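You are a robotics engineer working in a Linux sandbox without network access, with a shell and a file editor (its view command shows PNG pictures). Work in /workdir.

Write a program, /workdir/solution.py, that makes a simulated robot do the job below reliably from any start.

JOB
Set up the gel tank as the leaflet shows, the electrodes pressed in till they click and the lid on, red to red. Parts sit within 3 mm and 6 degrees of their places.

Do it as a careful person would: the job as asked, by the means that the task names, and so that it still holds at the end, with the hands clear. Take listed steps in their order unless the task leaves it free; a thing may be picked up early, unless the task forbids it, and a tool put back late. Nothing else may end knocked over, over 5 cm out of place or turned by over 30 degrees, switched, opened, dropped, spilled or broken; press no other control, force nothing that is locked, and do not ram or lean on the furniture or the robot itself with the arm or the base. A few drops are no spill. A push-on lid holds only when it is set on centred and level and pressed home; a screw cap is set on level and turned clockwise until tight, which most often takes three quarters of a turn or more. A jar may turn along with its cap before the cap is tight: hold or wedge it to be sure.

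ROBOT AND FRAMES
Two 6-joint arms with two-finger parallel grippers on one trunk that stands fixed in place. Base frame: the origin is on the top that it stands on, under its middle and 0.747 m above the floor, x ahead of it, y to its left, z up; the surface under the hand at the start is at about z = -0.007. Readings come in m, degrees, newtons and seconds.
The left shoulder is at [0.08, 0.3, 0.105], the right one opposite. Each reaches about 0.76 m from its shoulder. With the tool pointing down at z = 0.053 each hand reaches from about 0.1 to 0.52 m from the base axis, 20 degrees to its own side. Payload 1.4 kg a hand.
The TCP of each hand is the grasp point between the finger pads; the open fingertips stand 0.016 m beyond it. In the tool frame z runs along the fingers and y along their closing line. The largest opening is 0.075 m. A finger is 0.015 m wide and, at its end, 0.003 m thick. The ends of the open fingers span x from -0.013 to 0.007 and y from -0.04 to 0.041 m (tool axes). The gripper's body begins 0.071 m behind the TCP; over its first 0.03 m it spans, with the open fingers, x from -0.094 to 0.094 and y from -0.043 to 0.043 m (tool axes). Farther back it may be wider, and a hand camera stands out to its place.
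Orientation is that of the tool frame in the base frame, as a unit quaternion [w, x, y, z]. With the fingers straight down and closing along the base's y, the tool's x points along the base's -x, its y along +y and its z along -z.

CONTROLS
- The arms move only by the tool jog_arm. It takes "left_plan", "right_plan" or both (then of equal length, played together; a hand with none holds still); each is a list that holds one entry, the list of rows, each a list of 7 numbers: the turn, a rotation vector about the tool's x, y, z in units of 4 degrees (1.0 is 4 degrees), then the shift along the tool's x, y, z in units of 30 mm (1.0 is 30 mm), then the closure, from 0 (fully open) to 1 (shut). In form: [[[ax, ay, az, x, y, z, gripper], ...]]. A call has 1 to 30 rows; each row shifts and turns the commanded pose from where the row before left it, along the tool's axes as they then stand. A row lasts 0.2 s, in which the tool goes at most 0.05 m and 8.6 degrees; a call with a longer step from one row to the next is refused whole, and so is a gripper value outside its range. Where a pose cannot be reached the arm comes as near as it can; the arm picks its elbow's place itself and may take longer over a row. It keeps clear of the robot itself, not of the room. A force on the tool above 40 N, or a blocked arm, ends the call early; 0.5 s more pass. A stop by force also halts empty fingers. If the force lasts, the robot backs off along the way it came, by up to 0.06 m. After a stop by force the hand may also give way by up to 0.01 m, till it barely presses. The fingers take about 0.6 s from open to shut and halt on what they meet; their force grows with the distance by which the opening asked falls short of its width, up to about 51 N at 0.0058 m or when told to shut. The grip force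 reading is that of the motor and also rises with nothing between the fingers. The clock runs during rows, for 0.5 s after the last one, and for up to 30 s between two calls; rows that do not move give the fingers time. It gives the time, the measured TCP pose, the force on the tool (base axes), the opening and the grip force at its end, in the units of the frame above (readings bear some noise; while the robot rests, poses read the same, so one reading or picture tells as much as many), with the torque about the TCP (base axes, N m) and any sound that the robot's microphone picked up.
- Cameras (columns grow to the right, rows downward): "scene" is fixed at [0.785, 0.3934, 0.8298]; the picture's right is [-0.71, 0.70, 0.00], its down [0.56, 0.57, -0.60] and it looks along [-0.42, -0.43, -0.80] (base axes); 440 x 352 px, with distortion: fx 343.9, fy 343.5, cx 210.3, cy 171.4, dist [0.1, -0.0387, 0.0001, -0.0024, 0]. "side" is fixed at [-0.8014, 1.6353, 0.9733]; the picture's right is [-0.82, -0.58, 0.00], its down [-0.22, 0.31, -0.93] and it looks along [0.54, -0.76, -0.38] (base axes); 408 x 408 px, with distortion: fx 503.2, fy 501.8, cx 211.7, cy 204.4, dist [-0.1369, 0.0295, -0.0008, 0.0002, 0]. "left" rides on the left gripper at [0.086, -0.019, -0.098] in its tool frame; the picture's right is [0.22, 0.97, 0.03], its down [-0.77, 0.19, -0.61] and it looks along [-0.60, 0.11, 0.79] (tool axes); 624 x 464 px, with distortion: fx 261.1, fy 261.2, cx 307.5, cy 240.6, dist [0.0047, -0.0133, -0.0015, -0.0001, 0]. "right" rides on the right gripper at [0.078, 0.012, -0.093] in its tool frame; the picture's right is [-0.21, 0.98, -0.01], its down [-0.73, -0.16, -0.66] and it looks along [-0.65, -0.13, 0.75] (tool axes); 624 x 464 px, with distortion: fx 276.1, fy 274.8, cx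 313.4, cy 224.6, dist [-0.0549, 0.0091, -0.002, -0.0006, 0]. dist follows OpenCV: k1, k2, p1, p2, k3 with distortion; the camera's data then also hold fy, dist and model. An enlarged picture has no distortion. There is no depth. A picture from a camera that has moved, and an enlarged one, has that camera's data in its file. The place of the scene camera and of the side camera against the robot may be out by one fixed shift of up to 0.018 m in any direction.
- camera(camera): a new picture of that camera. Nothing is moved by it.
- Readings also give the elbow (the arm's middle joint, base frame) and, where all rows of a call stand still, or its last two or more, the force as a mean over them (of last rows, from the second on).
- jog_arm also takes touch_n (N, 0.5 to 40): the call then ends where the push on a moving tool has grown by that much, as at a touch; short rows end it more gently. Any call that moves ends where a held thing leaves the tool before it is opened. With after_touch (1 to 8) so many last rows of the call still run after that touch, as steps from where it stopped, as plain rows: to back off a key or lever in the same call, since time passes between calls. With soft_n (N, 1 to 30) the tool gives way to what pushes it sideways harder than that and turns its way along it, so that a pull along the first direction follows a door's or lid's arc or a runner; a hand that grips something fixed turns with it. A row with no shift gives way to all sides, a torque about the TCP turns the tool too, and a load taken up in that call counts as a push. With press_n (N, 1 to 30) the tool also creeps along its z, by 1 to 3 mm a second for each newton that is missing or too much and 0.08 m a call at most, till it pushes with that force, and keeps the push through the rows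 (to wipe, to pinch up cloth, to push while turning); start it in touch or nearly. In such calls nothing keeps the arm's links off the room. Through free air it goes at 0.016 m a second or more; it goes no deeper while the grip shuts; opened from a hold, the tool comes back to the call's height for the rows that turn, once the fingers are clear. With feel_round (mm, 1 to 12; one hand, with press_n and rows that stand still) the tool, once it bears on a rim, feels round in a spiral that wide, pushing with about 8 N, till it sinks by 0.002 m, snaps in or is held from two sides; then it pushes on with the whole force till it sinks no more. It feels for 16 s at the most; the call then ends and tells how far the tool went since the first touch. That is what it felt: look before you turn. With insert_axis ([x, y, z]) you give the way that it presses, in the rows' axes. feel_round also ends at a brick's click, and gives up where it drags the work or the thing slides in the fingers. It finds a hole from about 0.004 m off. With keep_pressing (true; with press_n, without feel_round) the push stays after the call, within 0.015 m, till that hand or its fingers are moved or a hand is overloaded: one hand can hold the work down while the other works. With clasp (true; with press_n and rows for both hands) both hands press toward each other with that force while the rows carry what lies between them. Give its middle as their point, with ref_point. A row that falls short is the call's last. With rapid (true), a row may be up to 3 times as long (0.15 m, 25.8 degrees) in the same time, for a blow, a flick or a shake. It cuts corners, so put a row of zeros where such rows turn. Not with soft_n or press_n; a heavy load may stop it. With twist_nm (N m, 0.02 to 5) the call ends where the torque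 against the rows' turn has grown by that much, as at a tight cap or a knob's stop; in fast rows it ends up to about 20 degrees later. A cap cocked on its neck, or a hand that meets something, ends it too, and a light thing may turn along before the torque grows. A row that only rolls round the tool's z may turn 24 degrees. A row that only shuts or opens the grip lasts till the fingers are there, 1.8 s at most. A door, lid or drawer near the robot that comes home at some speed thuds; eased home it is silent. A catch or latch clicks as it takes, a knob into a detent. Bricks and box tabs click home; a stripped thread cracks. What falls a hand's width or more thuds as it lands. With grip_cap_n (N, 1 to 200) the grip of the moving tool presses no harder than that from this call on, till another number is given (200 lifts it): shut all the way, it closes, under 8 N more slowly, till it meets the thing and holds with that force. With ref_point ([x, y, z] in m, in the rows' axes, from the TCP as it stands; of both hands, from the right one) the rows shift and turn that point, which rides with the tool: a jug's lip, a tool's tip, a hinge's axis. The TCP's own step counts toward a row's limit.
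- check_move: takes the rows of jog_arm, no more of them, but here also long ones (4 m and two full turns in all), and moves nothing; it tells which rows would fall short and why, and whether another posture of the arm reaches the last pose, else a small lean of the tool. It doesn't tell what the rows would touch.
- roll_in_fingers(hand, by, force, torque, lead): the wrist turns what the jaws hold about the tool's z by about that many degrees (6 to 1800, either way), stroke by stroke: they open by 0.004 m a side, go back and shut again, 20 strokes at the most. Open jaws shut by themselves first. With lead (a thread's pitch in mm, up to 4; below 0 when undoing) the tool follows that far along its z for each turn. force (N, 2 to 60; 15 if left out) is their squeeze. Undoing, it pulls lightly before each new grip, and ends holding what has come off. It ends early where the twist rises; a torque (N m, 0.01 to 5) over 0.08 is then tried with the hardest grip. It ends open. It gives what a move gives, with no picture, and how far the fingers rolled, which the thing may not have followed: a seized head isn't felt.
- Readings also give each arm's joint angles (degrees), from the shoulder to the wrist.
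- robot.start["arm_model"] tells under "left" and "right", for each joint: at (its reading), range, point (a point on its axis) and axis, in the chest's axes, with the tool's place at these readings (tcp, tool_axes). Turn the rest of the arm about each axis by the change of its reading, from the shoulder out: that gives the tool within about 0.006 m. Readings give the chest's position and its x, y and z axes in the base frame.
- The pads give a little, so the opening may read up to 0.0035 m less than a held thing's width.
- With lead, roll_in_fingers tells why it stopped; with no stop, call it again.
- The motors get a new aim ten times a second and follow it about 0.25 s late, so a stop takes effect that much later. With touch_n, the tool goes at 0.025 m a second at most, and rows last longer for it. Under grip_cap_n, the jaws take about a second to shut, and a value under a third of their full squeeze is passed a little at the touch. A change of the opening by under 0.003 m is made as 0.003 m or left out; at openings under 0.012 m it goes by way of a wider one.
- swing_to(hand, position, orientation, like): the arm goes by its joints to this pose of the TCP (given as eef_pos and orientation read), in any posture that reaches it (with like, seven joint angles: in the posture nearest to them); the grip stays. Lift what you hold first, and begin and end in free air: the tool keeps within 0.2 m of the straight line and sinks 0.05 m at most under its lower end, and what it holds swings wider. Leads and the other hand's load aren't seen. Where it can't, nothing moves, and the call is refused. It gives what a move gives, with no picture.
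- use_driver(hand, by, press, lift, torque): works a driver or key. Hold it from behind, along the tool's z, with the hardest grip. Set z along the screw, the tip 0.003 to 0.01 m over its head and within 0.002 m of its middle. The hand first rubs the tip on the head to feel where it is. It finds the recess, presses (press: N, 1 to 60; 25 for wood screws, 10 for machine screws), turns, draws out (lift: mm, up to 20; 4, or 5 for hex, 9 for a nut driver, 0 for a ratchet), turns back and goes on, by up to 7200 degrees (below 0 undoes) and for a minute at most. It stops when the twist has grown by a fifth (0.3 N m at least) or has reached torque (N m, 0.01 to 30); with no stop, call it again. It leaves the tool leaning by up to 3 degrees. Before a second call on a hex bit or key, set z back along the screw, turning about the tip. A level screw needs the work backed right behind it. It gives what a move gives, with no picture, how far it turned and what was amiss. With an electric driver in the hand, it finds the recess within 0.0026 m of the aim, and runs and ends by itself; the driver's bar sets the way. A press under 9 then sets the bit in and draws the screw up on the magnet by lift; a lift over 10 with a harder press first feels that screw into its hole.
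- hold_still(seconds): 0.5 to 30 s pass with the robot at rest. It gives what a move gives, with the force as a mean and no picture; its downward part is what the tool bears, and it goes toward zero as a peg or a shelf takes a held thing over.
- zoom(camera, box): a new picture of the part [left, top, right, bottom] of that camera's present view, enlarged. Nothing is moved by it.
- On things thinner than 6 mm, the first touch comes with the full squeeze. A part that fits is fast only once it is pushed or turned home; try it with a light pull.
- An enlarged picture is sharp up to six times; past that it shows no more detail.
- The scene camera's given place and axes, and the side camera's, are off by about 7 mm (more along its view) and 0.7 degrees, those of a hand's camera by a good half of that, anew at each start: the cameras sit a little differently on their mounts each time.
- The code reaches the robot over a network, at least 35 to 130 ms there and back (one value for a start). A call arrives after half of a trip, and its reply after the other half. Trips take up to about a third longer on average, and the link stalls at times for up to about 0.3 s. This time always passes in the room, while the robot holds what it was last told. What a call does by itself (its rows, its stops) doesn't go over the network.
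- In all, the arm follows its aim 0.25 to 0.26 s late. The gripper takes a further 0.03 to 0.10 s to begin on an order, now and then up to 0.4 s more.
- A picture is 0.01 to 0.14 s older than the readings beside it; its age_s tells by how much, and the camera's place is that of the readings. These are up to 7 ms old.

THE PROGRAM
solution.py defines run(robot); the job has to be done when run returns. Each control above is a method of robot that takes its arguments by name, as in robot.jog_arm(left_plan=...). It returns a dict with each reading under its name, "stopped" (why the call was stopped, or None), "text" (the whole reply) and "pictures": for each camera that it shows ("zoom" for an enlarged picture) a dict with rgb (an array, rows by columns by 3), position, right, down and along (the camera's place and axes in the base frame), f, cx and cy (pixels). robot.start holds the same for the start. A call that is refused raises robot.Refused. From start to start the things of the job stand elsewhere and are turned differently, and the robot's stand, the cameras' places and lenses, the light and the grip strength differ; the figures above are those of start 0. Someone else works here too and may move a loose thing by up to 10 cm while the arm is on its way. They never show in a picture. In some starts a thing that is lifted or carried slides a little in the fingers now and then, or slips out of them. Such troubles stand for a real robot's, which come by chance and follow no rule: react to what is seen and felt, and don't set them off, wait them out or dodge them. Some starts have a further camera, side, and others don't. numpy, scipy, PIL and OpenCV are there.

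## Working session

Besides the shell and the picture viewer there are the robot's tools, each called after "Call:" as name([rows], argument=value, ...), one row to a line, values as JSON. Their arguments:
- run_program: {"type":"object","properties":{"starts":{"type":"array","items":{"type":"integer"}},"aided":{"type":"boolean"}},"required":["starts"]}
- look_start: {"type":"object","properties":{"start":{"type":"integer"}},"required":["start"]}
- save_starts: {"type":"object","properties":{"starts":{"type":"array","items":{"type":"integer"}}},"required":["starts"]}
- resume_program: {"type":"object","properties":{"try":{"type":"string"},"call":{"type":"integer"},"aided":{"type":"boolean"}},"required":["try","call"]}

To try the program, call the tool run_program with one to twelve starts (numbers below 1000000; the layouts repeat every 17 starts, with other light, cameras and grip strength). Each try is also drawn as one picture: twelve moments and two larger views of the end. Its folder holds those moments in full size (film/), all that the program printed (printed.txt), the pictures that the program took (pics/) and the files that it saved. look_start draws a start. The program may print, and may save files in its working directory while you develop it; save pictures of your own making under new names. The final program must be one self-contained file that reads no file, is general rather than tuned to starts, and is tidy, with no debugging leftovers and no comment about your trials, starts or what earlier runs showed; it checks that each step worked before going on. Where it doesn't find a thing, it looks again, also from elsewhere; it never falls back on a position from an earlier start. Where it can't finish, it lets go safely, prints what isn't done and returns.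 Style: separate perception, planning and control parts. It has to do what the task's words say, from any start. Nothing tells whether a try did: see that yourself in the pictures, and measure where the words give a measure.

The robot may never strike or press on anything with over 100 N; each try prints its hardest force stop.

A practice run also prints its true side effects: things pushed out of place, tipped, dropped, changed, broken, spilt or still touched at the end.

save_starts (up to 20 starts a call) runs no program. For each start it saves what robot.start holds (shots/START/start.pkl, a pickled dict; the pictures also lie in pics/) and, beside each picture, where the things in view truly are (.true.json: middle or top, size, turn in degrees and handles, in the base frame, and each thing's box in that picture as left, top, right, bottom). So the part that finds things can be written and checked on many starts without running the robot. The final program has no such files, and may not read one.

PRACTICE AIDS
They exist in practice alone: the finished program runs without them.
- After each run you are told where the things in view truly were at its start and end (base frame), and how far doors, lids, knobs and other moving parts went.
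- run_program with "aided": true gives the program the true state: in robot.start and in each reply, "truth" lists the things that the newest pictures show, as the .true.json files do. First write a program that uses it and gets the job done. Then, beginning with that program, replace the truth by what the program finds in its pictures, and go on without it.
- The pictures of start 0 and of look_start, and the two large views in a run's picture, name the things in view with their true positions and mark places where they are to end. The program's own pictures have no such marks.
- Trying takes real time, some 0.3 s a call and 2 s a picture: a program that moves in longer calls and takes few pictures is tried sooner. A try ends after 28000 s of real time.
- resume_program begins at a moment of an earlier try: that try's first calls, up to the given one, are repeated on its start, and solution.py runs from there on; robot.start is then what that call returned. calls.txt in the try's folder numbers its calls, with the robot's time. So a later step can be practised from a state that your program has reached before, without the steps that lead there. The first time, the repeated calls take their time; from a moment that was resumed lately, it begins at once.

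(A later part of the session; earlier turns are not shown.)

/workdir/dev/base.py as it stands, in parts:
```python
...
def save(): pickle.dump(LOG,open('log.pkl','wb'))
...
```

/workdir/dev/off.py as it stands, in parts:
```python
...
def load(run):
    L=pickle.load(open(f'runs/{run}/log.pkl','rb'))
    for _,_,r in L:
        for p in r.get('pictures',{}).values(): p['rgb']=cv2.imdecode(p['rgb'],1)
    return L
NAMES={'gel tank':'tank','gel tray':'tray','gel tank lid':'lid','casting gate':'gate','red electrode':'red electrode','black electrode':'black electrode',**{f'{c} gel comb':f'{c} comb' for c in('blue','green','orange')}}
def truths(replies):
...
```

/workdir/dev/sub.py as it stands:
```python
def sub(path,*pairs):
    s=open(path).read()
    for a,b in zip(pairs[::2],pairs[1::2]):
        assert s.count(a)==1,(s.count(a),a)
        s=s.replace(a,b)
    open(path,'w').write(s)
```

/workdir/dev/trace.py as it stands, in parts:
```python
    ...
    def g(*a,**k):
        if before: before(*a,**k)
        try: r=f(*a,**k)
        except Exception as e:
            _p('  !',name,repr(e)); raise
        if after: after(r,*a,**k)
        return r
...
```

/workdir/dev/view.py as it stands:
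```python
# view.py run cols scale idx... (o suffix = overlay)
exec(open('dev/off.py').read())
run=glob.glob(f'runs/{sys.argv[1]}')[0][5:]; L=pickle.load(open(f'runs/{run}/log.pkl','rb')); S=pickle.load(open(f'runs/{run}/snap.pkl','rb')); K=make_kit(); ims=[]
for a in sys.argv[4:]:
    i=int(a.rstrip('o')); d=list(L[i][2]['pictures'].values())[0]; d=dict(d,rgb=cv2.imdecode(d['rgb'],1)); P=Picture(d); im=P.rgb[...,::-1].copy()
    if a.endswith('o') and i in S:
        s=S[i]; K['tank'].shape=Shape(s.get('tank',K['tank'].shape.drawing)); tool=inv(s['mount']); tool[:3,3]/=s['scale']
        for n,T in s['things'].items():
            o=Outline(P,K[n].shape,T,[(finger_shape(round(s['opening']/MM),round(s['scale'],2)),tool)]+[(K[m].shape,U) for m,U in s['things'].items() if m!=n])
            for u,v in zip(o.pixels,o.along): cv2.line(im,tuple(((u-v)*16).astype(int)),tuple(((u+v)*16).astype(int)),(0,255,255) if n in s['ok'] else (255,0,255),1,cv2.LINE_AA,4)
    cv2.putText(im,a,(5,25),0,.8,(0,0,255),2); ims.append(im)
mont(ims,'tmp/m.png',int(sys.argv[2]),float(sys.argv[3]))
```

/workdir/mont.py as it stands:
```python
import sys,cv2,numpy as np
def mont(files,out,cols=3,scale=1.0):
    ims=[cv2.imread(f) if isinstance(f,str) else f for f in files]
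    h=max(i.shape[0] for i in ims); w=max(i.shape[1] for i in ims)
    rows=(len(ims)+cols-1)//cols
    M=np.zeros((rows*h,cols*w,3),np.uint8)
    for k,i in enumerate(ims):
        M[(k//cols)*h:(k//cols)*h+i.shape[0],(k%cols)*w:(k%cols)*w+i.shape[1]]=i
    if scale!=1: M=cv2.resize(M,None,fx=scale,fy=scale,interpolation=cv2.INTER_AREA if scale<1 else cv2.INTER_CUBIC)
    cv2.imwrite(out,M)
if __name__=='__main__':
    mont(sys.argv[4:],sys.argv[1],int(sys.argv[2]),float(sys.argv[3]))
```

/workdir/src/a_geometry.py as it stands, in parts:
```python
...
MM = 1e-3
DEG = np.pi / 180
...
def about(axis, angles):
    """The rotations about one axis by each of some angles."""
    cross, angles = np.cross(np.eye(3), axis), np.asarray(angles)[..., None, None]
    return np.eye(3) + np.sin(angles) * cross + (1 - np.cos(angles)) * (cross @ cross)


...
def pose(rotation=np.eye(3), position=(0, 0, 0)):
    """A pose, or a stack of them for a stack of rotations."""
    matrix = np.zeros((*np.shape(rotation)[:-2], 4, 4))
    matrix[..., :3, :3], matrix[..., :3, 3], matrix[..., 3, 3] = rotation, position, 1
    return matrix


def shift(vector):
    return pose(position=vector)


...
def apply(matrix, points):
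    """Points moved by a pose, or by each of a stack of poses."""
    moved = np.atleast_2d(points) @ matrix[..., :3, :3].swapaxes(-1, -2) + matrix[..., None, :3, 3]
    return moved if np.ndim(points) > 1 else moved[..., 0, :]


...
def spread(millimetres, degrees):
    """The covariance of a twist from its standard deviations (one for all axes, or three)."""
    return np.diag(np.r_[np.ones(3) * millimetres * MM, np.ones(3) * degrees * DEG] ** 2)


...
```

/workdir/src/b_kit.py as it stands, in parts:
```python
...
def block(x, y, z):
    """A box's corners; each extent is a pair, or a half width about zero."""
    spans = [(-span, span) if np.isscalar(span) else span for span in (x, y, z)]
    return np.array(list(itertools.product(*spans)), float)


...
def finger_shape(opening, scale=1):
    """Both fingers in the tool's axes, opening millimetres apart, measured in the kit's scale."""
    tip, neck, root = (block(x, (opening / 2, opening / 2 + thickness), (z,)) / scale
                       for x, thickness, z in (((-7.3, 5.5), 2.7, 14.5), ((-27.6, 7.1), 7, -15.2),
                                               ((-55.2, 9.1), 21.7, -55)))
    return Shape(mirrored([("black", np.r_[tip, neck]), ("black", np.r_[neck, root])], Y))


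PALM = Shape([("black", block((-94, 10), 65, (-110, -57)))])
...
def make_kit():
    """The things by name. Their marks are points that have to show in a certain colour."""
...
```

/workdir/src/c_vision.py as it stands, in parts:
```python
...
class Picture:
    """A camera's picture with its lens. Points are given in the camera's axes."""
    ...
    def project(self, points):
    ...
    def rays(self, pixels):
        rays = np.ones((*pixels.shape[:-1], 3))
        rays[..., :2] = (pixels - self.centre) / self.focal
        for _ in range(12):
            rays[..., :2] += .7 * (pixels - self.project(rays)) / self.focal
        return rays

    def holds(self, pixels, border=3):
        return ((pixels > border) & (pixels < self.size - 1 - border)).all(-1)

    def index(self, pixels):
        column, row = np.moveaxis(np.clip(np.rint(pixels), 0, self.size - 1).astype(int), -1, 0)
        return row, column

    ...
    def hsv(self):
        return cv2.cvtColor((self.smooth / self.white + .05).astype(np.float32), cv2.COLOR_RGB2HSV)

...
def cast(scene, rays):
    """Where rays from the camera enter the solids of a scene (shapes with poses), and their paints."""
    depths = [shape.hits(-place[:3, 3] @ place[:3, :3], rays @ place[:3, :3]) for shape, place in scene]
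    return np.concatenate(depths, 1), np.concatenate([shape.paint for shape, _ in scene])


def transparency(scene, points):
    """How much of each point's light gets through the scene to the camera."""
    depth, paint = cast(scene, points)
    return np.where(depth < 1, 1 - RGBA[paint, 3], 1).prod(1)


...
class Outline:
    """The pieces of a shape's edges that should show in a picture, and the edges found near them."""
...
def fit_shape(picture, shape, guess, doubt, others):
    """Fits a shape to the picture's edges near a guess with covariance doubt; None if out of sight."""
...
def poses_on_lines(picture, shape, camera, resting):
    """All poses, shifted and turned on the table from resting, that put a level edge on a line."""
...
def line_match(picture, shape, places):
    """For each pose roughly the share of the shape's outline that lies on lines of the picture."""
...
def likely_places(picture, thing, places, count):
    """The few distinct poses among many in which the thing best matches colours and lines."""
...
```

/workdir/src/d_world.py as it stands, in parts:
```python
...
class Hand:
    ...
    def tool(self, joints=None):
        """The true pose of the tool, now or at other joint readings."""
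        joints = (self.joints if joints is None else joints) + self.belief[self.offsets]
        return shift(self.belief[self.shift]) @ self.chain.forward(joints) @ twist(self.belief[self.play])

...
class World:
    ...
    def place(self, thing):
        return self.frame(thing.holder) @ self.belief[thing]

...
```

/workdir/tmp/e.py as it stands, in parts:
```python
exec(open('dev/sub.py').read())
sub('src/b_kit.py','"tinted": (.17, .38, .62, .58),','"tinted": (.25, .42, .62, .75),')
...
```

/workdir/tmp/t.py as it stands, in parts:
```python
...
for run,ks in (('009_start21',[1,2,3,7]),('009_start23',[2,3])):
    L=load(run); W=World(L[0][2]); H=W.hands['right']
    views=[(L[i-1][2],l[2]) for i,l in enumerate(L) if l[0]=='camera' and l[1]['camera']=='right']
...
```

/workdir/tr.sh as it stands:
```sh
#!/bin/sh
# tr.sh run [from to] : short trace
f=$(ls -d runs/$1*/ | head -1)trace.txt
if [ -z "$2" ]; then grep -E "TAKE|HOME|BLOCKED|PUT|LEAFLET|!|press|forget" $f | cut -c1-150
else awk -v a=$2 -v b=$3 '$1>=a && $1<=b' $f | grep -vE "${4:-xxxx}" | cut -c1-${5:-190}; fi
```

```bash
cd /workdir; cat > dev/logger.py <<'EOF'


# ---- development harness ----
import pickle as _pickle, time as _time, traceback as _tb
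np.set_printoptions(suppress=True, linewidth=200)
def _lean(r):
    r={k:v for k,v in r.items() if k!='text'}
    if 'pictures' in r: r['pictures']={n:{k:v for k,v in p.items() if k!='rgb'} for n,p in r['pictures'].items()}
    return r
class _Logged:
    def __init__(s, robot): s._r=robot; s.start=robot.start; s.Refused=robot.Refused; s.log=[('start',{},_lean(robot.start))]
    def __getattr__(s, name):
        f=getattr(s._r,name)
        def call(**kw):
            if len(s.log)>1100: raise RuntimeError('too many calls')
            r=f(**kw); s.log.append((name,kw,_lean(r))); return r
        return call
_run=run
def run(robot):
    global _L
    _L=_Logged(robot); t=_time.process_time()
    try: _run(_L)
    except Exception: print(_tb.format_exc()[-1500:])
    finally:
        _pickle.dump(_L.log,open('log.pkl','wb')); _pickle.dump(_SNAP,open('snap.pkl','wb'))
        print('calls',len(_L.log),'cpu %.0f'%(_time.process_time()-t))
EOF
sed -i "/_pickle.dump(_SNAP,open('snap.pkl','wb'))/d" dev/trace.py
python3 - <<'EOF'
exec(open('dev/sub.py').read())
sub('dev/off.py',"""    for _,_,r in L:
        for p in r.get('pictures',{}).values(): p['rgb']=cv2.imdecode(p['rgb'],1)
    return L""","""    files=sorted([f for f in glob.glob(f'runs/{run}/pics/*.png') if '/000_' not in f],key=lambda f:int(f.split('/')[-1].split('_')[0]))
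    n=sum(len(r.get('pictures',{})) for _,_,r in L[1:]); files=iter(files[-n:])
    for i,(_,_,r) in enumerate(L):
        for name,p in list(r.get('pictures',{}).items()):
            r['pictures'][name]=q=Lazy({k:v for k,v in p.items() if k!='rgb'}); q['file']=next(files) if i else f'runs/{run}/pics/000_{name}.png'
    return L
class Lazy(dict):
    def __missing__(s,k):
        if k!='rgb': raise KeyError(k)
        return cv2.imread(s['file'])[...,::-1].copy()""")
sub('dev/view.py',"L=pickle.load(open(f'runs/{run}/log.pkl','rb'))","L=load(run)"," d=dict(d,rgb=cv2.imdecode(d['rgb'],1));","")
EOF
python3 - <<'EOF'
import pickle,glob
for f in glob.glob('/workdir/runs/01[0-2]*/log.pkl'):
    L=pickle.load(open(f,'rb'))
    for _,_,r in L:
        for p in r.get('pictures',{}).values(): p.pop('rgb',None)
    pickle.dump(L,open(f,'wb'))
EOF
./tr.sh 012_start28 1 270 "move|grip" 200 | grep -E "first|secon" | sed -E 's/(tank|tray|lid|red e|black|blue|green|orang)[+-][0-9.\/]+(\([0-9.,]+\))? ?//g' | awk '{printf "%s | ", $0; if (NR%3==0) print ""}' | tr -s ' '
```

```text
7 found first gate [ 257. -117. -1.] 83 up 0.99 | 8 zoom r first+0.49/94(1.7,2.2) | 10 look r secon-0.32/75 | 
10 found second gate [ 594. -342. -3.] 173 up 1.00 | 11 zoom r secon-0.44/43(6.6,11.0) | 15 look r secon-0.41/37 | 
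15 found second gate [ 611. -526. -3.] 77 up 1.00 | 16 zoom r secon+0.48/119(1.0,0.5) | 24 forget first gate 1 [ 256. -115. -1.] | 
24 look l first-0.21/94 | 25 found first gate [ 546. -109. -2.] -10 up 1.00 | 26 zoom l first+0.57/98(7.9,0.8) | 
28 forget first gate 1 [ 551. -110. -5.] | 28 forget second gate 1 [ 616. -527. -4.] | 28 look l first-0.35/29 secon-0.03/35 | 
28 found first gate [262. 32. -4.] 83 up 1.00 | 29 zoom l first+0.57/69(0.5,1.4) | 29 found second gate [255. 33. -4.] 83 up 1.00 | 
30 zoom l secon+0.55/38(2.5,1.1) | 80 look r secon-0.12/15 | 86 look r secon-0.25/25 | 
95 look r secon-0.45/20 | 98 forget first gate 1 [261. 32. -1.] | 98 forget second gate 1 [255. 32. -4.] | 
98 look r first-0.01/61 secon-0.03/97 | 99 zoom r first-0.27/32 secon-0.27/32 | 101 zoom r first-0.31/55 secon-0.31/55 | 
107 zoom r first-0.30/45 secon-0.30/45 | 115 zoom r first-0.30/46 secon-0.30/46 | 123 zoom r first-0.39/20 secon-0.39/20 | 
132 zoom r first-0.43/18 secon-0.43/18 | 135 zoom r first-0.35/21 secon-0.35/21 | 137 zoom r first-0.43/8 secon-0.43/8 | 
141 zoom r first-0.33/16 secon-0.33/16 | 147 zoom r first-0.35/13 secon-0.35/13 | 150 zoom r first-0.31/7 secon-0.31/7 | 
157 zoom r first-0.37/46 secon-0.37/46 | 160 found first gate [535. -83. 2.] -12 up 1.00 | 161 zoom l first+0.82/67(2.5,5.5) | 
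164 look r secon-0.36/6 | 167 look l secon-0.23/27 | 169 forget first gate 1 [535. -83. 2.] | 
169 look l secon-0.30/55 first-0.29/38 | 171 look l first-0.33/57 secon-0.33/57 | 173 look l first-0.30/64 secon-0.30/64 | 
176 look r first-0.31/43 secon-0.31/43 | 178 look r first-0.39/37 secon-0.39/37 | 178 found first gate [ 495. -128. -2.] 90 up 1.00 | 
179 zoom r first+0.48/120(4.1,1.9) | 181 look r secon-0.35/26 | 181 found second gate [ 313. -488. -2.] 68 up 1.00 | 
182 zoom r secon+0.57/120(1.4,1.0) | 184 forget first gate 1 [ 497. -127. -4.] | 184 look r first-0.10/90 | 
184 found first gate [ 657. -230. -2.] 99 up 1.00 | 185 zoom r first+0.49/76(16.0,5.2) | 187 look r secon+0.61/87(1.0,0.9) | 
189 forget first gate 1 [ 658. -229. -2.] | 189 look r first-0.03/19 secon+0.40/53(3.7,2.1) | 191 found first gate [ 728. -414. 1.] -5 up 1.00 | 
192 zoom r first+0.50/110(2.2,2.1) | 194 look r secon+0.51/20(10.0,2.8) | 196 forget first gate 1 [ 730. -414. -0.] | 
196 look r first-0.19/66 secon+0.45/44(2.2,1.6) | 199 look l first-0.36/75 | 202 look r first-0.30/33 | 
202 found first gate [516. -73. 9.] -7 up 1.00 | 203 zoom r first+0.63/86(1.3,3.4) | 206 look l first+0.40/79(8.3,2.8) | 
206 TAKE first gate right lean 12 open 20 [517. -72. 12.] | 209 look r first-0.26/71 | 210 zoom r first-0.25/107 | 
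210 forget first gate 2 [516. -72. 12.] | 210 ! take Setback("the first gate isn't where it was") | 215 look l first-0.35/22 | 
218 look r first-0.36/43 | 221 look l first-0.36/24 secon+0.53/58(7.0,1.7) | 224 look r first-0.40/14 | 
226 look r first-0.24/45 | 229 look l first-0.45/8 | 231 look l first-0.31/42 | 
234 look r first-0.35/37 secon+0.61/86(0.4,0.7) | 234 found first gate [ 587. -346. -2.] 174 up 1.00 | 235 zoom r first-0.43/42(16.5,7.8) | 
241 look r first-0.31/60 secon+0.44/54(1.8,1.0) | 241 found first gate [ 320. -533. -1.] 84 up 1.00 | 242 zoom r first+0.67/93(1.2,1.4) | 
246 forget first gate 1 [ 320. -533. -1.] | 246 look r first-0.34/52 secon+0.44/54(1.5,2.2) | 248 look r first-0.49/17 secon+0.50/21(7.4,1.8) | 
248 found first gate [ 610. -523. -2.] 77 up 1.00 | 249 zoom r first+0.47/119(3.7,0.6) | 251 forget first gate 1 [ 612. -524. -3.] | 
251 look r first-0.05/21 secon+0.43/39(3.3,1.1) | 253 look r first-0.36/81 | 256 look l first-0.37/86 | 
259 look r first-0.32/52 | 259 found first gate [ 595. -256. -2.] -6 up 1.00 | 260 zoom r first-0.39/70(17.5,0.7) | 
266 look r first-0.48/18 | 266 found first gate [531. -89. -4.] -7 up 1.00 | 267 zoom r first+0.59/80(1.6,0.5) | 
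```

```bash
cd /workdir; ls runs/012_start29/film; python3 -c "
import cv2,glob
from mont import mont
f=sorted(glob.glob('runs/012_start29/film/*.png'))
ims=[cv2.imread(x) for x in ['runs/012_start29/pics/000_scene.png','runs/012_start29/pics/000_left.png','runs/012_start29/pics/000_side.png',f[0],f[1],f[-1]]]
print([i.shape for i in ims])
ims=[cv2.resize(i,(600,int(600*i.shape[0]/i.shape[1]))) for i in ims]
mont(ims,'tmp/m.png',3,1)"
```

```text
00_0s.png
01_60s.png
02_108s.png
03_152s.png
04_243s.png
05_384s.png
06_590s.png
07_765s.png
08_941s.png
09_1101s.png
10_1356s.png
11_1662s.png
[(352, 440, 3), (464, 624, 3), (408, 408, 3), (400, 640, 3), (400, 640, 3), (400, 640, 3)]
```

View /workdir/tmp/m.png

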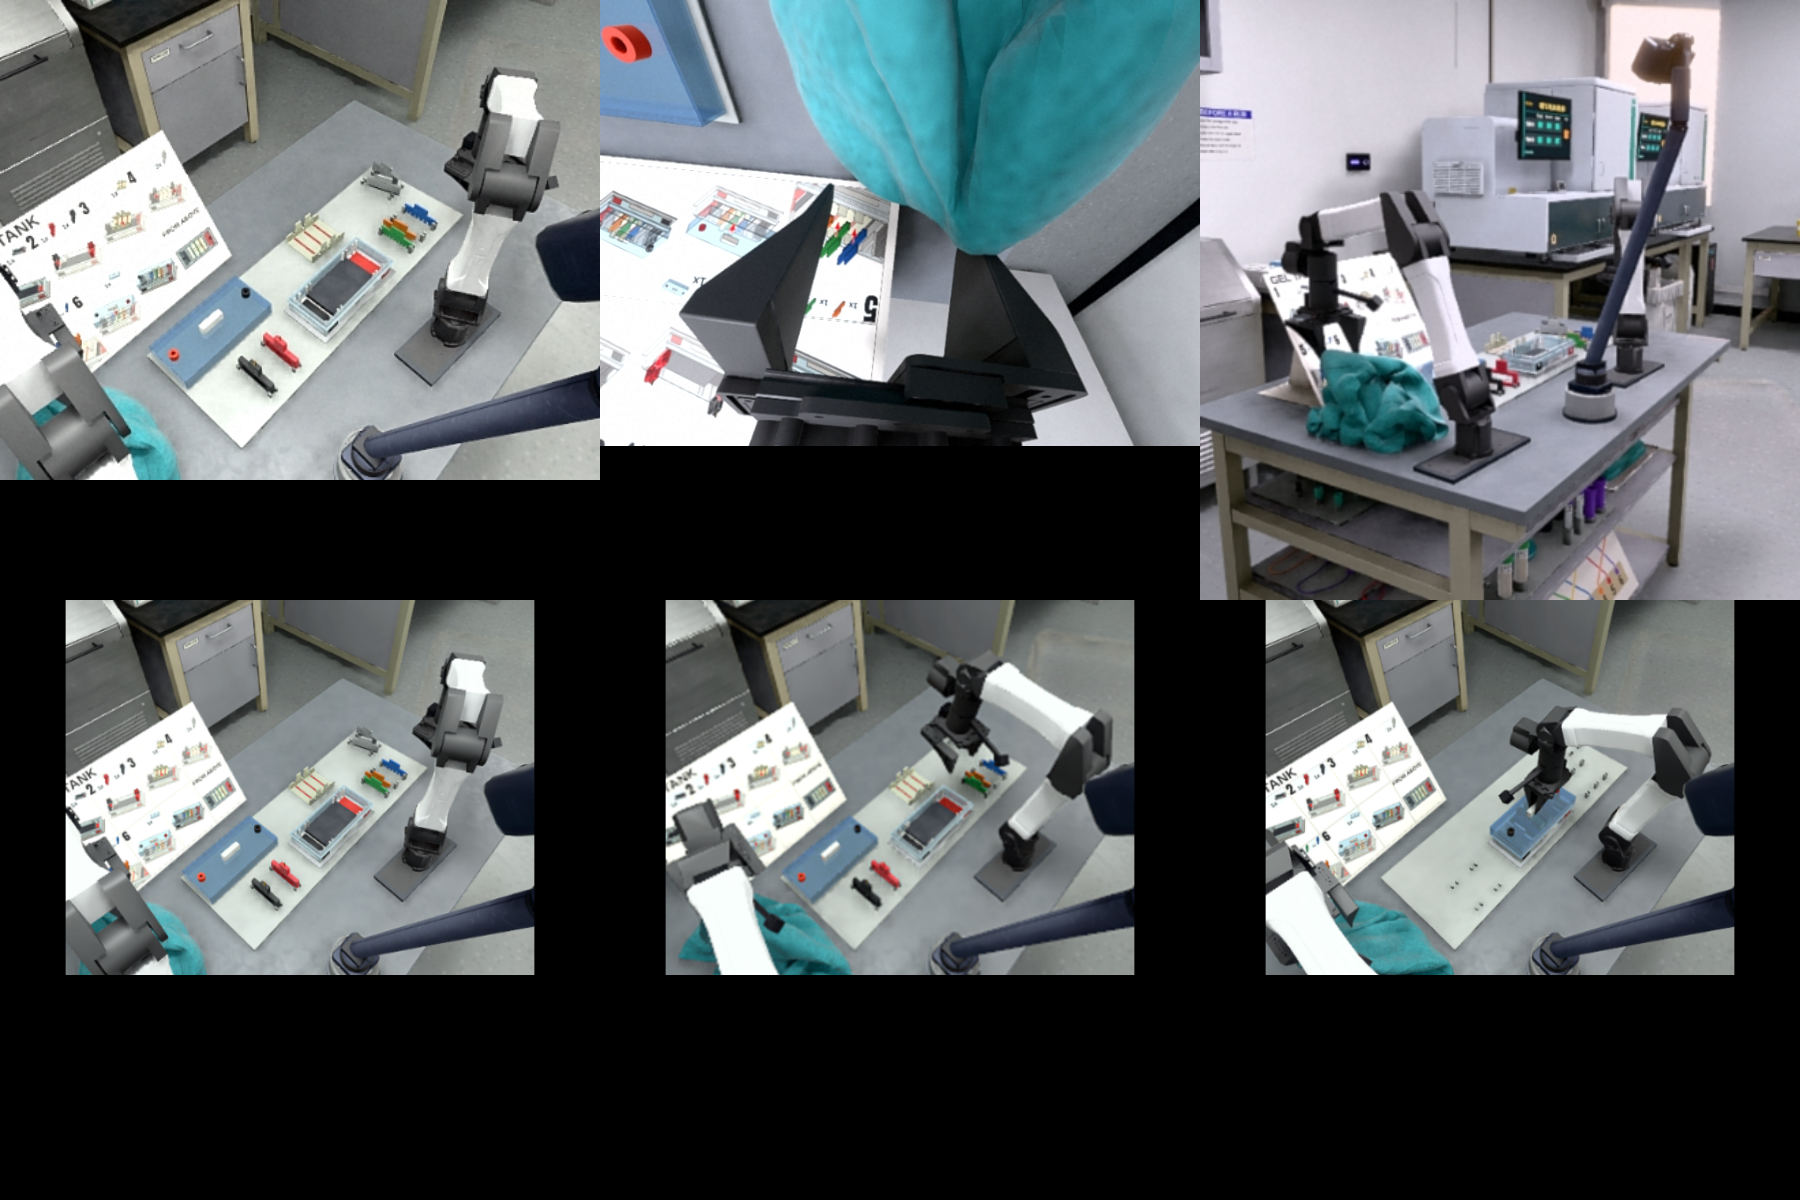

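```bash
cd /workdir; python3 - <<'EOF'
import json,glob,pickle,numpy as np
kit={'gel tank','gel tray','gel tank lid','casting gate','red electrode','black electrode','blue gel comb','green gel comb','orange gel comb'}
for s in list(range(20))+[25]:
    st=pickle.load(open(f'shots/{s}/start.pkl','rb')); o={}
    for f in glob.glob(f'shots/{s}/**/*.true.json',recursive=True):
        j=json.load(open(f))
        for t in (j if isinstance(j,list) else j['things']):
            if t['name'] not in kit and 'leaflet' not in t['name'] and 'board' not in t['name']: o[t['name']]=(t.get('centre'),t.get('size'))
    print(s,np.round(st['left_eef_pos'],2),np.round(st['right_eef_pos'],2),o)
EOF
./tr.sh 012_start29 1 60 "look|zoom|found" | cut -c1-120; grep "move l" runs/012_start29/trace.txt | cut -c1-120 | tail -5
```

```text
0 [0.4  0.3  0.13] [ 0.4  -0.3   0.13] {'teal lab t-shirt': ([0.283, 0.461, 0.039], None), 'luer adapter': ([0.369, 0.514, -0.165], [0.016, 0.016, 0.032])}
1 [0.4  0.3  0.12] [ 0.19 -0.63  0.12] {'teal lab t-shirt': ([0.327, 0.337, 0.037], None), 'teal sample box inner wall': ([0.076, -0.424, -0.192], None)}
2 [0.4  0.3  0.12] [ 0.19 -0.63  0.12] {'teal lab t-shirt': ([0.322, 0.327, 0.037], None)}
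3 [0.4  0.3  0.11] [ 0.19 -0.63  0.12] {'teal lab t-shirt': ([0.295, 0.36, 0.038], None)}
4 [0.4  0.3  0.12] [ 0.4  -0.3   0.12] {'teal lab t-shirt': ([0.343, 0.402, 0.04], None)}
5 [0.4  0.3  0.11] [ 0.4  -0.3   0.13] {'teal lab t-shirt': ([0.294, 0.348, 0.045], None), 'orange tube case': ([0.469, -0.59, -0.176], [0.037, 0.079, 0.019])}
6 [0.4  0.3  0.12] [ 0.16 -0.54  0.12] {'teal lab t-shirt': ([0.302, 0.346, 0.04], None), 'teal sample box right front ear': ([0.185, -0.549, -0.189], None), 'small gel pack': ([0.165, -0.654, -0.182], None), 'teal sample box wall top': ([0.158, -0.436, -0.189], None), 'teal sample box inner wall': ([0.132, -0.437, -0.189], None), 'teal sample box front wall': ([0.184, -0.435, -0.189], None)}
7 [0.39 0.3  0.12] [ 0.4  -0.3   0.12] {'teal lab t-shirt': ([0.31, 0.395, 0.04], None), 'luer adapter': ([0.456, 0.432, -0.165], [0.015, 0.015, 0.031]), 'port stopper': ([0.514, 0.434, -0.166], [0.013, 0.013, 0.028])}
8 [0.4  0.3  0.12] [ 0.4  -0.3   0.12] {}
9 [0.4  0.3  0.11] [ 0.4  -0.3   0.12] {'teal lab t-shirt': ([0.275, 0.366, 0.038], None), 'teal sample box right back ear': ([0.369, -0.519, -0.19], None), 'teal sample box right side': ([0.286, -0.526, -0.19], None), 'orange tube case': ([0.425, -0.611, -0.182], [0.035, 0.074, 0.021])}
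10 [0.4  0.3  0.12] [ 0.4  -0.3   0.12] {'teal lab t-shirt': ([0.27, 0.368, 0.045], None)}
11 [0.4  0.3  0.12] [ 0.19 -0.63  0.12] {'teal lab t-shirt': ([0.344, 0.295, 0.035], None)}
12 [0.39 0.3  0.12] [ 0.16 -0.54  0.12] {'teal lab t-shirt': ([0.29, 0.312, 0.038], None), 'small gel pack': ([0.154, -0.628, -0.183], None), 'teal sample box inner wall': ([0.136, -0.486, -0.191], None), 'teal sample box front wall': ([0.187, -0.482, -0.191], None), 'teal sample box left front ear': ([0.176, -0.368, -0.191], None)}
13 [0.4  0.3  0.12] [ 0.17 -0.54  0.12] {'teal lab t-shirt': ([0.318, 0.378, 0.042], None)}
14 [0.4  0.3  0.12] [ 0.19 -0.63  0.12] {'teal lab t-shirt': ([0.317, 0.348, 0.045], None), 'small gel pack': ([0.106, -0.641, -0.176], [0.041, 0.076, 0.019]), 'yellow tube case': ([0.274, -0.601, -0.176], [0.035, 0.076, 0.02]), 'teal sample box right side': ([0.225, -0.541, -0.184], None), 'teal sample box right back ear': ([0.308, -0.543, -0.184], None), 'orange tube case': ([0.359, -0.646, -0.176], [0.035, 0.076, 0.02])}
15 [0.4  0.3  0.12] [ 0.4  -0.3   0.12] {'teal lab t-shirt': ([0.313, 0.455, 0.036], None)}
16 [0.4  0.3  0.13] [ 0.16 -0.54  0.13] {'teal lab t-shirt': ([0.316, 0.322, 0.042], None), 'manifold base': ([0.539, 0.027, -0.146], [0.331, 0.086, 0.067])}
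17 [0.4  0.3  0.13] [ 0.4  -0.3   0.13] {'teal lab t-shirt': ([0.283, 0.461, 0.039], None), 'orange tube case': ([0.474, -0.483, -0.181], [0.037, 0.08, 0.021]), 'yellow tube case': ([0.324, -0.527, -0.181], [0.037, 0.08, 0.021])}
18 [0.4  0.3  0.12] [ 0.19 -0.63  0.12] {'teal lab t-shirt': ([0.327, 0.337, 0.037], None), 'yellow tube case': ([0.195, -0.652, -0.183], [0.035, 0.075, 0.02]), 'small gel pack': ([0.093, -0.607, -0.184], None)}
19 [0.4  0.3  0.12] [ 0.19 -0.63  0.12] {'teal lab t-shirt': ([0.322, 0.327, 0.037], None)}
25 [0.4  0.3  0.12] [ 0.4  -0.3   0.12] {'teal lab t-shirt': ([0.287, 0.389, 0.038], None)}
1   move l 15 [260. 300. 200.] err [ 0.1  0.8 -1.1  0.1 -0.  -0.1] f [0.1, -0.6, 1.0]  
2   move r 28 [ 300. -140.  125.] err [-1.4  2.9 -0.7  0.3  0.5 -0.1] f [-0.2, -1.6, -0.4]  
8   move r 15 [ 360. -360.  122.] err [-1.2 -0.7 -0.1  0.   0.  -0.2] f [-1.2, 0.7, -0.7]  
14   move r 12 [ 470. -300.  120.] err [-0.5  0.2 -1.1  0.   0.2  0.1] f [-2.8, -1.0, -0.3]  
17   move r 10 [ 420. -490.  121.] err [ 1.4 -2.8  2.2 -0.4  0.  -0.2] f [0.9, -0.5, 0.3]  
18   forget second gate 1 [ 729. -262.   -6.]
19   move r 16 [ 280. -430.  121.] err [-3.8  2.8 -3.6  0.1  0.1 -0. ] f [0.6, -0.2, 0.6]  
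21   move r 10 [ 260. -300.  200.] err [2.2 1.7 1.  0.3 0.1 0. ] f [-0.5, -0.4, 0.4]  
22   move l 20 [290. -90. 122.] err [-0.3  2.2 -2.8  0.8  0.5  0.2] f [-1.1, 2.3, -2.4]  
24   move l 9 [290.  50. 124.] err [ 1.6 -3.2 -1.6 -0.2 -0.3 -0.2] f [1.1, -1.4, 0.8]  
25   forget black electrode 1 [239.  33.   1.]
26   move l 7 [365.  40. 123.] err [-0.5  1.8  3.2  0.2  0.2  0.3] f [-2.5, 1.2, -0.5]  
29   move l 16 [260. 300. 200.] err [ 1.3  1.   0.1  0.2 -0.4  0.2] f [-0.5, -1.0, 0.4]  
30   move r 15 [ 365. -100.  124.] err [ 1.6  1.4  5.1  0.3 -1.1 -0.1] f [-1.3, -1.6, -1.1]  
33   move r 7 [300.   0. 124.] err [-2.5  0.8  0.2  0.2  0.  -0.2] f [-3.8, -4.5, -4.0]  
35   move r 17 [ 260. -300.  200.] err [1.8 2.  0.5 0.2 0.1 0.1] f [0.4, 0.5, 0.8]  
36   move l 8 [350. 250. 190.] err [-2.1  0.7 -1.3  0.1  0.2 -0.1] f [0.6, 0.3, 1.1]  
37 LEAFLET ['blue', 'green', 'orange']
37 TAKE red electrode right lean 0 open 24 [243. -31.   1.]
38   move l 8 [260. 300. 200.] err [ 0.   0.1 -2.3 -0.5 -0.   0.3] f [-0.4, -0.9, -1.3]  
39   move r 15 [244. -70. 114.] err [ 2.6 -5.4  2.1  0.1 -0.1 -0. ] f [0.1, -1.4, -0.4]  
43   move r 4 [241. -31. 114.] err [-2.2  1.8 -1.8 -0.   0.4 -0. ] f [-0.6, -0.6, -0.9]  
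44   move r 3 [241. -31.  81.] err [ 0.6  1.3  0.4 -0.1 -0.2 -0. ] f [0.2, 1.3, 1.4]  
47   move r 1 [242. -31.  76.] err [-1.4 -0.6 -1.5 -0.2  0.4  0. ] f [0.1, -1.2, -0.7]  
48   move r 1 [242. -31.  76.] err [ 1.6  1.  -1.2  0.2 -0.3  0.1] f [2.1, 1.7, 1.5]  
49   move r 1 [242. -31.  76.] err [ 0.1  0.1 -0.8 -0.  -0.1 -0.2] f [0.0, 0.9, -0.1]  
50   move r 6 [242. -31.  53.] err [ 1.1 -0.4  1.   0.1  0.3 -0.2] f [1.1, 0.1, 1.0]  
51   move r 1 [242. -31.  53.] err [ 0.4  0.   0.7 -0.1  0.  -0.1] f [-0.3, -0.9, -0.4]  
52   grip 0.0088 56.8 [241.9 -30.3  53.9] f [1.3, 0.4, 0.5] 
53   move r 4 [242. -30.  84.] err [-1.1  0.3 -1.7 -0.3  0.2 -0. ] f [0.4, -0.7, -1.5]  
55   in hand [-0.5 -1.4  0.4  0.1  0.4 -0. ]
56   move r 20 [ 270. -305.  149.] err [-1.7  0.8 -0.1 -0.1 -0.6 -0.1] f [-1.4, 1.8, -1.0]  
59   forget second gate 2 [547. -67.   4.]
24   move l 9 [290.  50. 124.] err [ 1.6 -3.2 -1.6 -0.2 -0.3 -0.2] f [1.1, -1.4, 0.8]  
26   move l 7 [365.  40. 123.] err [-0.5  1.8  3.2  0.2  0.2  0.3] f [-2.5, 1.2, -0.5]  
29   move l 16 [260. 300. 200.] err [ 1.3  1.   0.1  0.2 -0.4  0.2] f [-0.5, -1.0, 0.4]  
36   move l 8 [350. 250. 190.] err [-2.1  0.7 -1.3  0.1  0.2 -0.1] f [0.6, 0.3, 1.1]  
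38   move l 8 [260. 300. 200.] err [ 0.   0.1 -2.3 -0.5 -0.   0.3] f [-0.4, -0.9, -1.3]  
```

```bash
cd /workdir; export OMP_NUM_THREADS=1; ./tr.sh 012_start28 1 40 "found|zoom" 150 | grep -E "look|move" | cut -c1-130 | head -14; python3 dev/view.py 012_start28 3 1 3 10 15 18 181 241
```

```text
1   move l 15 [260. 300. 200.] err [-1.   1.8  0.1  0.2  0.4 -0.1] f [-0.5, -0.4, -0.6]  
2   move r 29 [ 300. -140.  125.] err [1.7 1.2 0.2 0.6 0.2 0. ] f [0.8, 0.6, 0.4]  
3    look r 
9   move r 15 [ 360. -360.  122.] err [-1.8  3.7  2.1  0.1  0.1  0. ] f [-1.0, -0.4, -0.4]  
10    look r secon-0.32/75 tray+0.56/199(6.1,0.9)
12   move r 11 [ 470. -300.  121.] err [-0.9 -2.4 -2.7 -0.1  0.4 -0.2] f [1.9, -0.4, 1.1]  
13    look r tray+0.59/195(2.8,0.6)
14   move r 10 [ 420. -490.  122.] err [-1.3 -2.   1.8 -0.4  0.1 -0. ] f [-0.3, 0.7, -0.5]  
15    look r orang-0.25/40 secon-0.41/37 tray+0.61/169(2.8,0.6)
17   move r 16 [ 280. -430.  122.] err [-1.5 -0.2 -0.5  0.4  0.2  0.3] f [1.5, -0.3, 0.2]  
18    look r tray+0.38/131(0.8,0.6)
22   move r 11 [ 260. -300.  200.] err [ 0.   0.7  0.2  0.1 -0.2 -0.1] f [-0.6, -0.8, -0.9]  
23   move l 20 [290. -90. 124.] err [-4.5  0.1  3.1 -0.4  0.  -0.2] f [-0.6, 1.6, -1.3]  
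24    look l tray+0.47/139(20.9,2.7) lid+0.60/97(2.6,0.6) red e+0.66/90(0.7,0.4) black+0.60/83(2.6,0.5) green+0.46/68(2.1,2.1) fir
```

View /workdir/tmp/m.png

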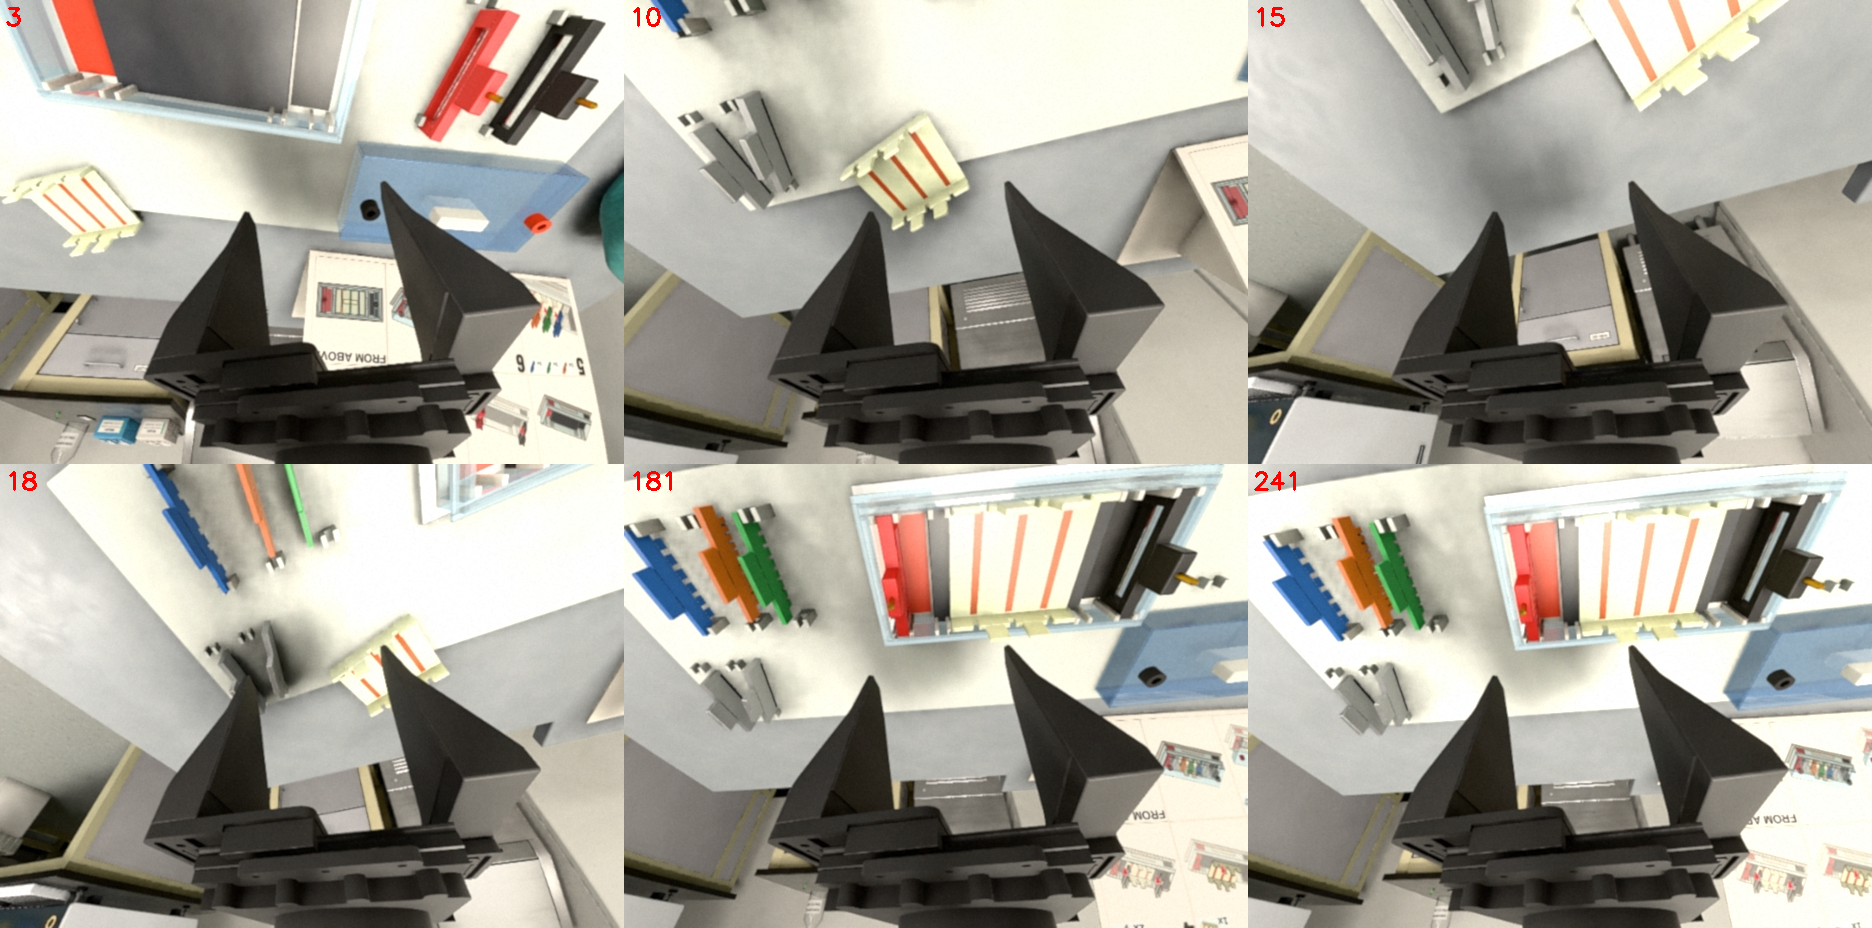

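```bash
cd /workdir; cat dev/t_survey.py; cat > dev/gates_data.py <<'EOF'
# views with calibrated cameras + true gates -> tmp/views.pkl
exec(open('dev/off.py').read())
V=[]
for run in sorted(os.path.basename(r) for r in glob.glob('runs/01[12]*')):
    if not os.path.exists(f'runs/{run}/log.pkl'): continue
    L=load(run); S=pickle.load(open(f'runs/{run}/snap.pkl','rb'))
    first=min([int(l.split()[0]) for l in open(f'runs/{run}/trace.txt') if 'HOME first' in l]+[330])
    TT=truths([r for _,_,r in L[:first-35]]); print(run,first,[(t['centre'],t['yaw']) for t in TT['gate']])
    for i,s in S.items():
        if i<first-25: V.append(dict(run=run,i=i,pic=dict(list(L[i][2]['pictures'].values())[0]),zoom=L[i][0]=='zoom',snap=s,gates=TT['gate'],tank=TT['tank'][0]))
pickle.dump(V,open('tmp/views.pkl','wb')); print(len(V))
EOF
sed -i '1s/import sys,/import os,sys,/' dev/off.py; python3 dev/gates_data.py
```

```text
exec(open('dev/off.py').read())
V='-v' in sys.argv
_c=World.convincing
def conv(s,th,fit):
    ok=_c(s,th,fit); Q.append((th.name,fit and round(fit.quality,2).item(),fit and int(fit.extent))); return ok
World.convincing=conv
_t=World.take_in
def take(s,h,th,fit,gate=6):
    g,d=s.expect(h,th); e=between(fit.place,g)-fit.pull; S=d+inv(fit.information)*2+spread(.15,.12); ok=_t(s,h,th,fit,gate); u=[1e3]*3+[57.3]*3
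    if V and not ok: print('      gate',th.name,'%.1f'%np.sqrt(e@inv(S)@e),(e*u).round(1),(np.sqrt(np.diag(S))*u).round(1),'pull',(fit.pull*u).round(1))
    return ok
World.take_in=take
for run in [a for a in sys.argv[1:] if a[0]!='-']:
    L=load(run); t0=time.time(); W=World(L[0][2]); TT=truths([l[2] for l in L]); H=W.hands['right']; ims=[]
    views=[(L[i-1][2],l[2]) for i,l in enumerate(L) if l[0]=='camera' and l[1]['camera']=='right']
    for k in [1,2,3,4,0,6,7]:
        H.take_reading(views[k][0]); P=Picture(views[k][1]['pictures']['right']); H.joints=H.chain.inverse(P.place@inv(H.read_mount)); out=[]
        for th in W.things.values():
            Q=[]; how='T'; ok=th.sightings and W.track(H,P,th)
            if th.sightings==1 and not ok and W.exposure(H,P,th)>.7: W.forget(th)
            if not th.sightings: ok=W.detect(H,P,th); how='D'
            q=max([x[1:] for x in Q if x[1]],default=None)
            if q: out.append(f"{th.name[:5]} {how if ok else how.lower()}{q[0]}/{q[1]}"+(' !%.0f'%norm(error(W,th,TT)[:2]) if ok and norm(error(W,th,TT)[:2])>12 else ''))
        if V: print(k,'; '.join(out))
        ims.append(overlay(W,H,P)[:300])
    mont(ims,f'tmp/s_{run[4:]}.png',3)
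    print(run,'%.0fs'%(time.time()-t0),'scale %.3f/%.3f'%(W.scale,TT['lid'][0]['size'][0]/.22),'dq',np.degrees(W.belief[H.offsets]).round(1),'b',(W.belief[H.shift]*1e3).round(1))
    print('   ',' '.join(f"{th.name[:5]}{th.sightings}:"+','.join('%.0f'%v for v in error(W,th,TT)) for th in W.known()))
011_start26 165 [([0.394, -0.399, 0.022], 81.0), ([0.426, -0.438, 0.022], -79.0)]
011_start28 330 [([0.314, -0.488, 0.02], 68.0), ([0.321, -0.533, 0.02], 84.0)]
012_start26 187 [([0.394, -0.399, 0.022], 81.0), ([0.426, -0.438, 0.022], -79.0)]
012_start28 330 [([0.314, -0.488, 0.02], 68.0), ([0.321, -0.533, 0.02], 84.0)]
374
```

```bash
cd /workdir; export OMP_NUM_THREADS=1; cat > dev/gates_feat.py <<'EOF'
exec(open('dev/off.py').read())
V=pickle.load(open('tmp/views.pkl','rb')); K=make_kit(); G=K['first gate']
face=np.r_[block((0,),(-34,-22,-10,0,10,22,34),(10,17,24)),block((0,),(-12,0,12),(32,40))]*MM
def feats(P,fit,others):
    px=P.project(apply(fit.place,face)); ok=P.holds(px)&(transparency(others,apply(fit.place,face))>.4); h=P.hsv[P.index(px[ok])]
    if ok.sum()<8: return None
    v=h[:,2]; o=Outline(P,G.shape,fit.place,others)
    ins=[np.isfinite(cast([(G.shape,fit.place)],P.rays(o.pixels+s*2.5*o.across))[0].min(1)) for s in(1,-1)]
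    sil=ins[0]^ins[1]; sg=np.where(ins[0],1,-1)[:,None]
    a,b=(P.hsv[P.index(o.pixels+s*sg*2.5*o.across)][:,2] for s in (1,-1))
    dark=np.average((a<b*.93)[sil],weights=o.lengths[sil])
    return [fit.quality,fit.extent,norm(fit.place[:3,3]),np.median(v),(np.percentile(v,90)-np.percentile(v,10))/np.median(v),np.median(h[:,1]),dark]
R=[]
for k,v in enumerate(V):
    if k%2!=int(sys.argv[1]): continue
    s=v['snap']
    if not v['zoom']: P=Picture(Lazy(v['pic']))
    else: P=Picture(Lazy(v['pic']),Picture(Lazy([w for w in V[:k] if not w['zoom']][-1]['pic'])).white)
    cam=s['tool']@s['mount']; cam[:3,3]/=s['scale']; tool=inv(s['mount']); tool[:3,3]/=s['scale']
    others=[(finger_shape(round(s['opening']/MM),round(s['scale'],2)),tool),(PALM,tool)]
    z=s['places']['tank'][2,3] if 'tank' in s['places'] else -.002
    T=[inv(cam)@pose(about(Z,g['yaw']*DEG),np.r_[g['centre'][:2],z]/s['scale']) for g in v['gates']]
    for j,t in enumerate(T):
        if t[2,3]<.05 or not P.holds(P.project(apply(t,G.shape.corners))).all(): continue
        oo=others+[(G.shape,T[1-j])]
        fit=fit_shape(P,G.shape,t,spread((3,3,1),(.5,.5,2)),oo); f=fit and feats(P,fit,oo)
        if f: R.append([1,v['zoom'],k,*f,line_match(P,G.shape,fit.place[None])[0]])
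    if v['zoom']:
        C=[t for n,t in s['things'].items() if 'gate' in n and n in s['ok']]
    else:
        C=likely_places(P,G,inv(cam)@poses_on_lines(P,G.shape,cam,shift(z/s['scale']*Z)),8)
    for t in C:
        if min(norm((t-u)[:3,3]) for u in T)<.06: continue
        fit=fit_shape(P,G.shape,t,spread((3,3,1),(.5,.5,2)),others); f=fit and feats(P,fit,others)
        if f and fit.quality>.34+3/fit.extent: R.append([0,v['zoom'],k,*f,line_match(P,G.shape,fit.place[None])[0]])
np.save(f'tmp/gf{sys.argv[1]}.npy',R)
EOF
python3 dev/gates_feat.py 0 & python3 dev/gates_feat.py 1; wait; python3 - <<'EOF'
import numpy as np
np.set_printoptions(suppress=True,linewidth=200,precision=2)
R=np.r_[np.load('tmp/gf0.npy'),np.load('tmp/gf1.npy')]
print('q ext dist val spread sat dark line')
for z in (0,1):
    for t in (1,0):
        r=R[(R[:,0]==t)&(R[:,1]==z)]; print('zoom',z,'true',t,len(r)); print(np.percentile(r[:,3:],[0,10,50,90,100],axis=0))
EOF
```

```text
q ext dist val spread sat dark line
zoom 0 true 1 143
[[ 0.32 10.56  0.2   0.32  0.04  0.01  0.04  0.29]
 [ 0.44 32.79  0.27  0.52  0.06  0.02  0.28  0.46]
 [ 0.53 51.7   0.36  0.64  0.11  0.03  0.56  0.58]
 [ 0.62 87.41  0.54  0.78  0.58  0.05  0.95  0.7 ]
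 [ 0.72 95.53  0.66  1.15  1.22  0.09  0.99  0.82]]
zoom 0 true 0 321
[[  0.37  28.45   0.19   0.25   0.     0.01   0.     0.26]
 [  0.39  46.49   0.22   0.64   0.05   0.03   0.06   0.62]
 [  0.42  73.41   0.26   0.96   0.23   0.08   0.56   0.78]
 [  0.48  87.08   0.4    1.21   0.58   0.12   0.81   0.89]
 [  0.63 111.39   0.46   1.44   1.8    0.5    0.98   0.92]]
zoom 1 true 1 10
[[  0.55  46.44   0.2    0.56   0.04   0.02   0.06   0.49]
 [  0.56  87.81   0.24   0.56   0.08   0.02   0.41   0.61]
 [  0.6  115.8    0.38   0.72   0.15   0.05   0.67   0.69]
 [  0.66 120.95   0.53   0.81   0.54   0.09   0.94   0.76]
 [  0.73 122.6    0.56   0.82   0.56   0.1    0.94   0.77]]
zoom 1 true 0 11
[[  0.4   57.36   0.23   0.57   0.01   0.01   0.     0.47]
 [  0.41  66.44   0.24   0.65   0.04   0.05   0.31   0.47]
 [  0.5   78.03   0.37   0.82   0.53   0.07   0.6    0.58]
 [  0.74 114.26   0.44   1.26   0.82   0.11   0.96   0.68]
 [  0.86 120.42   0.44   1.37   1.22   0.14   1.     0.79]]
```

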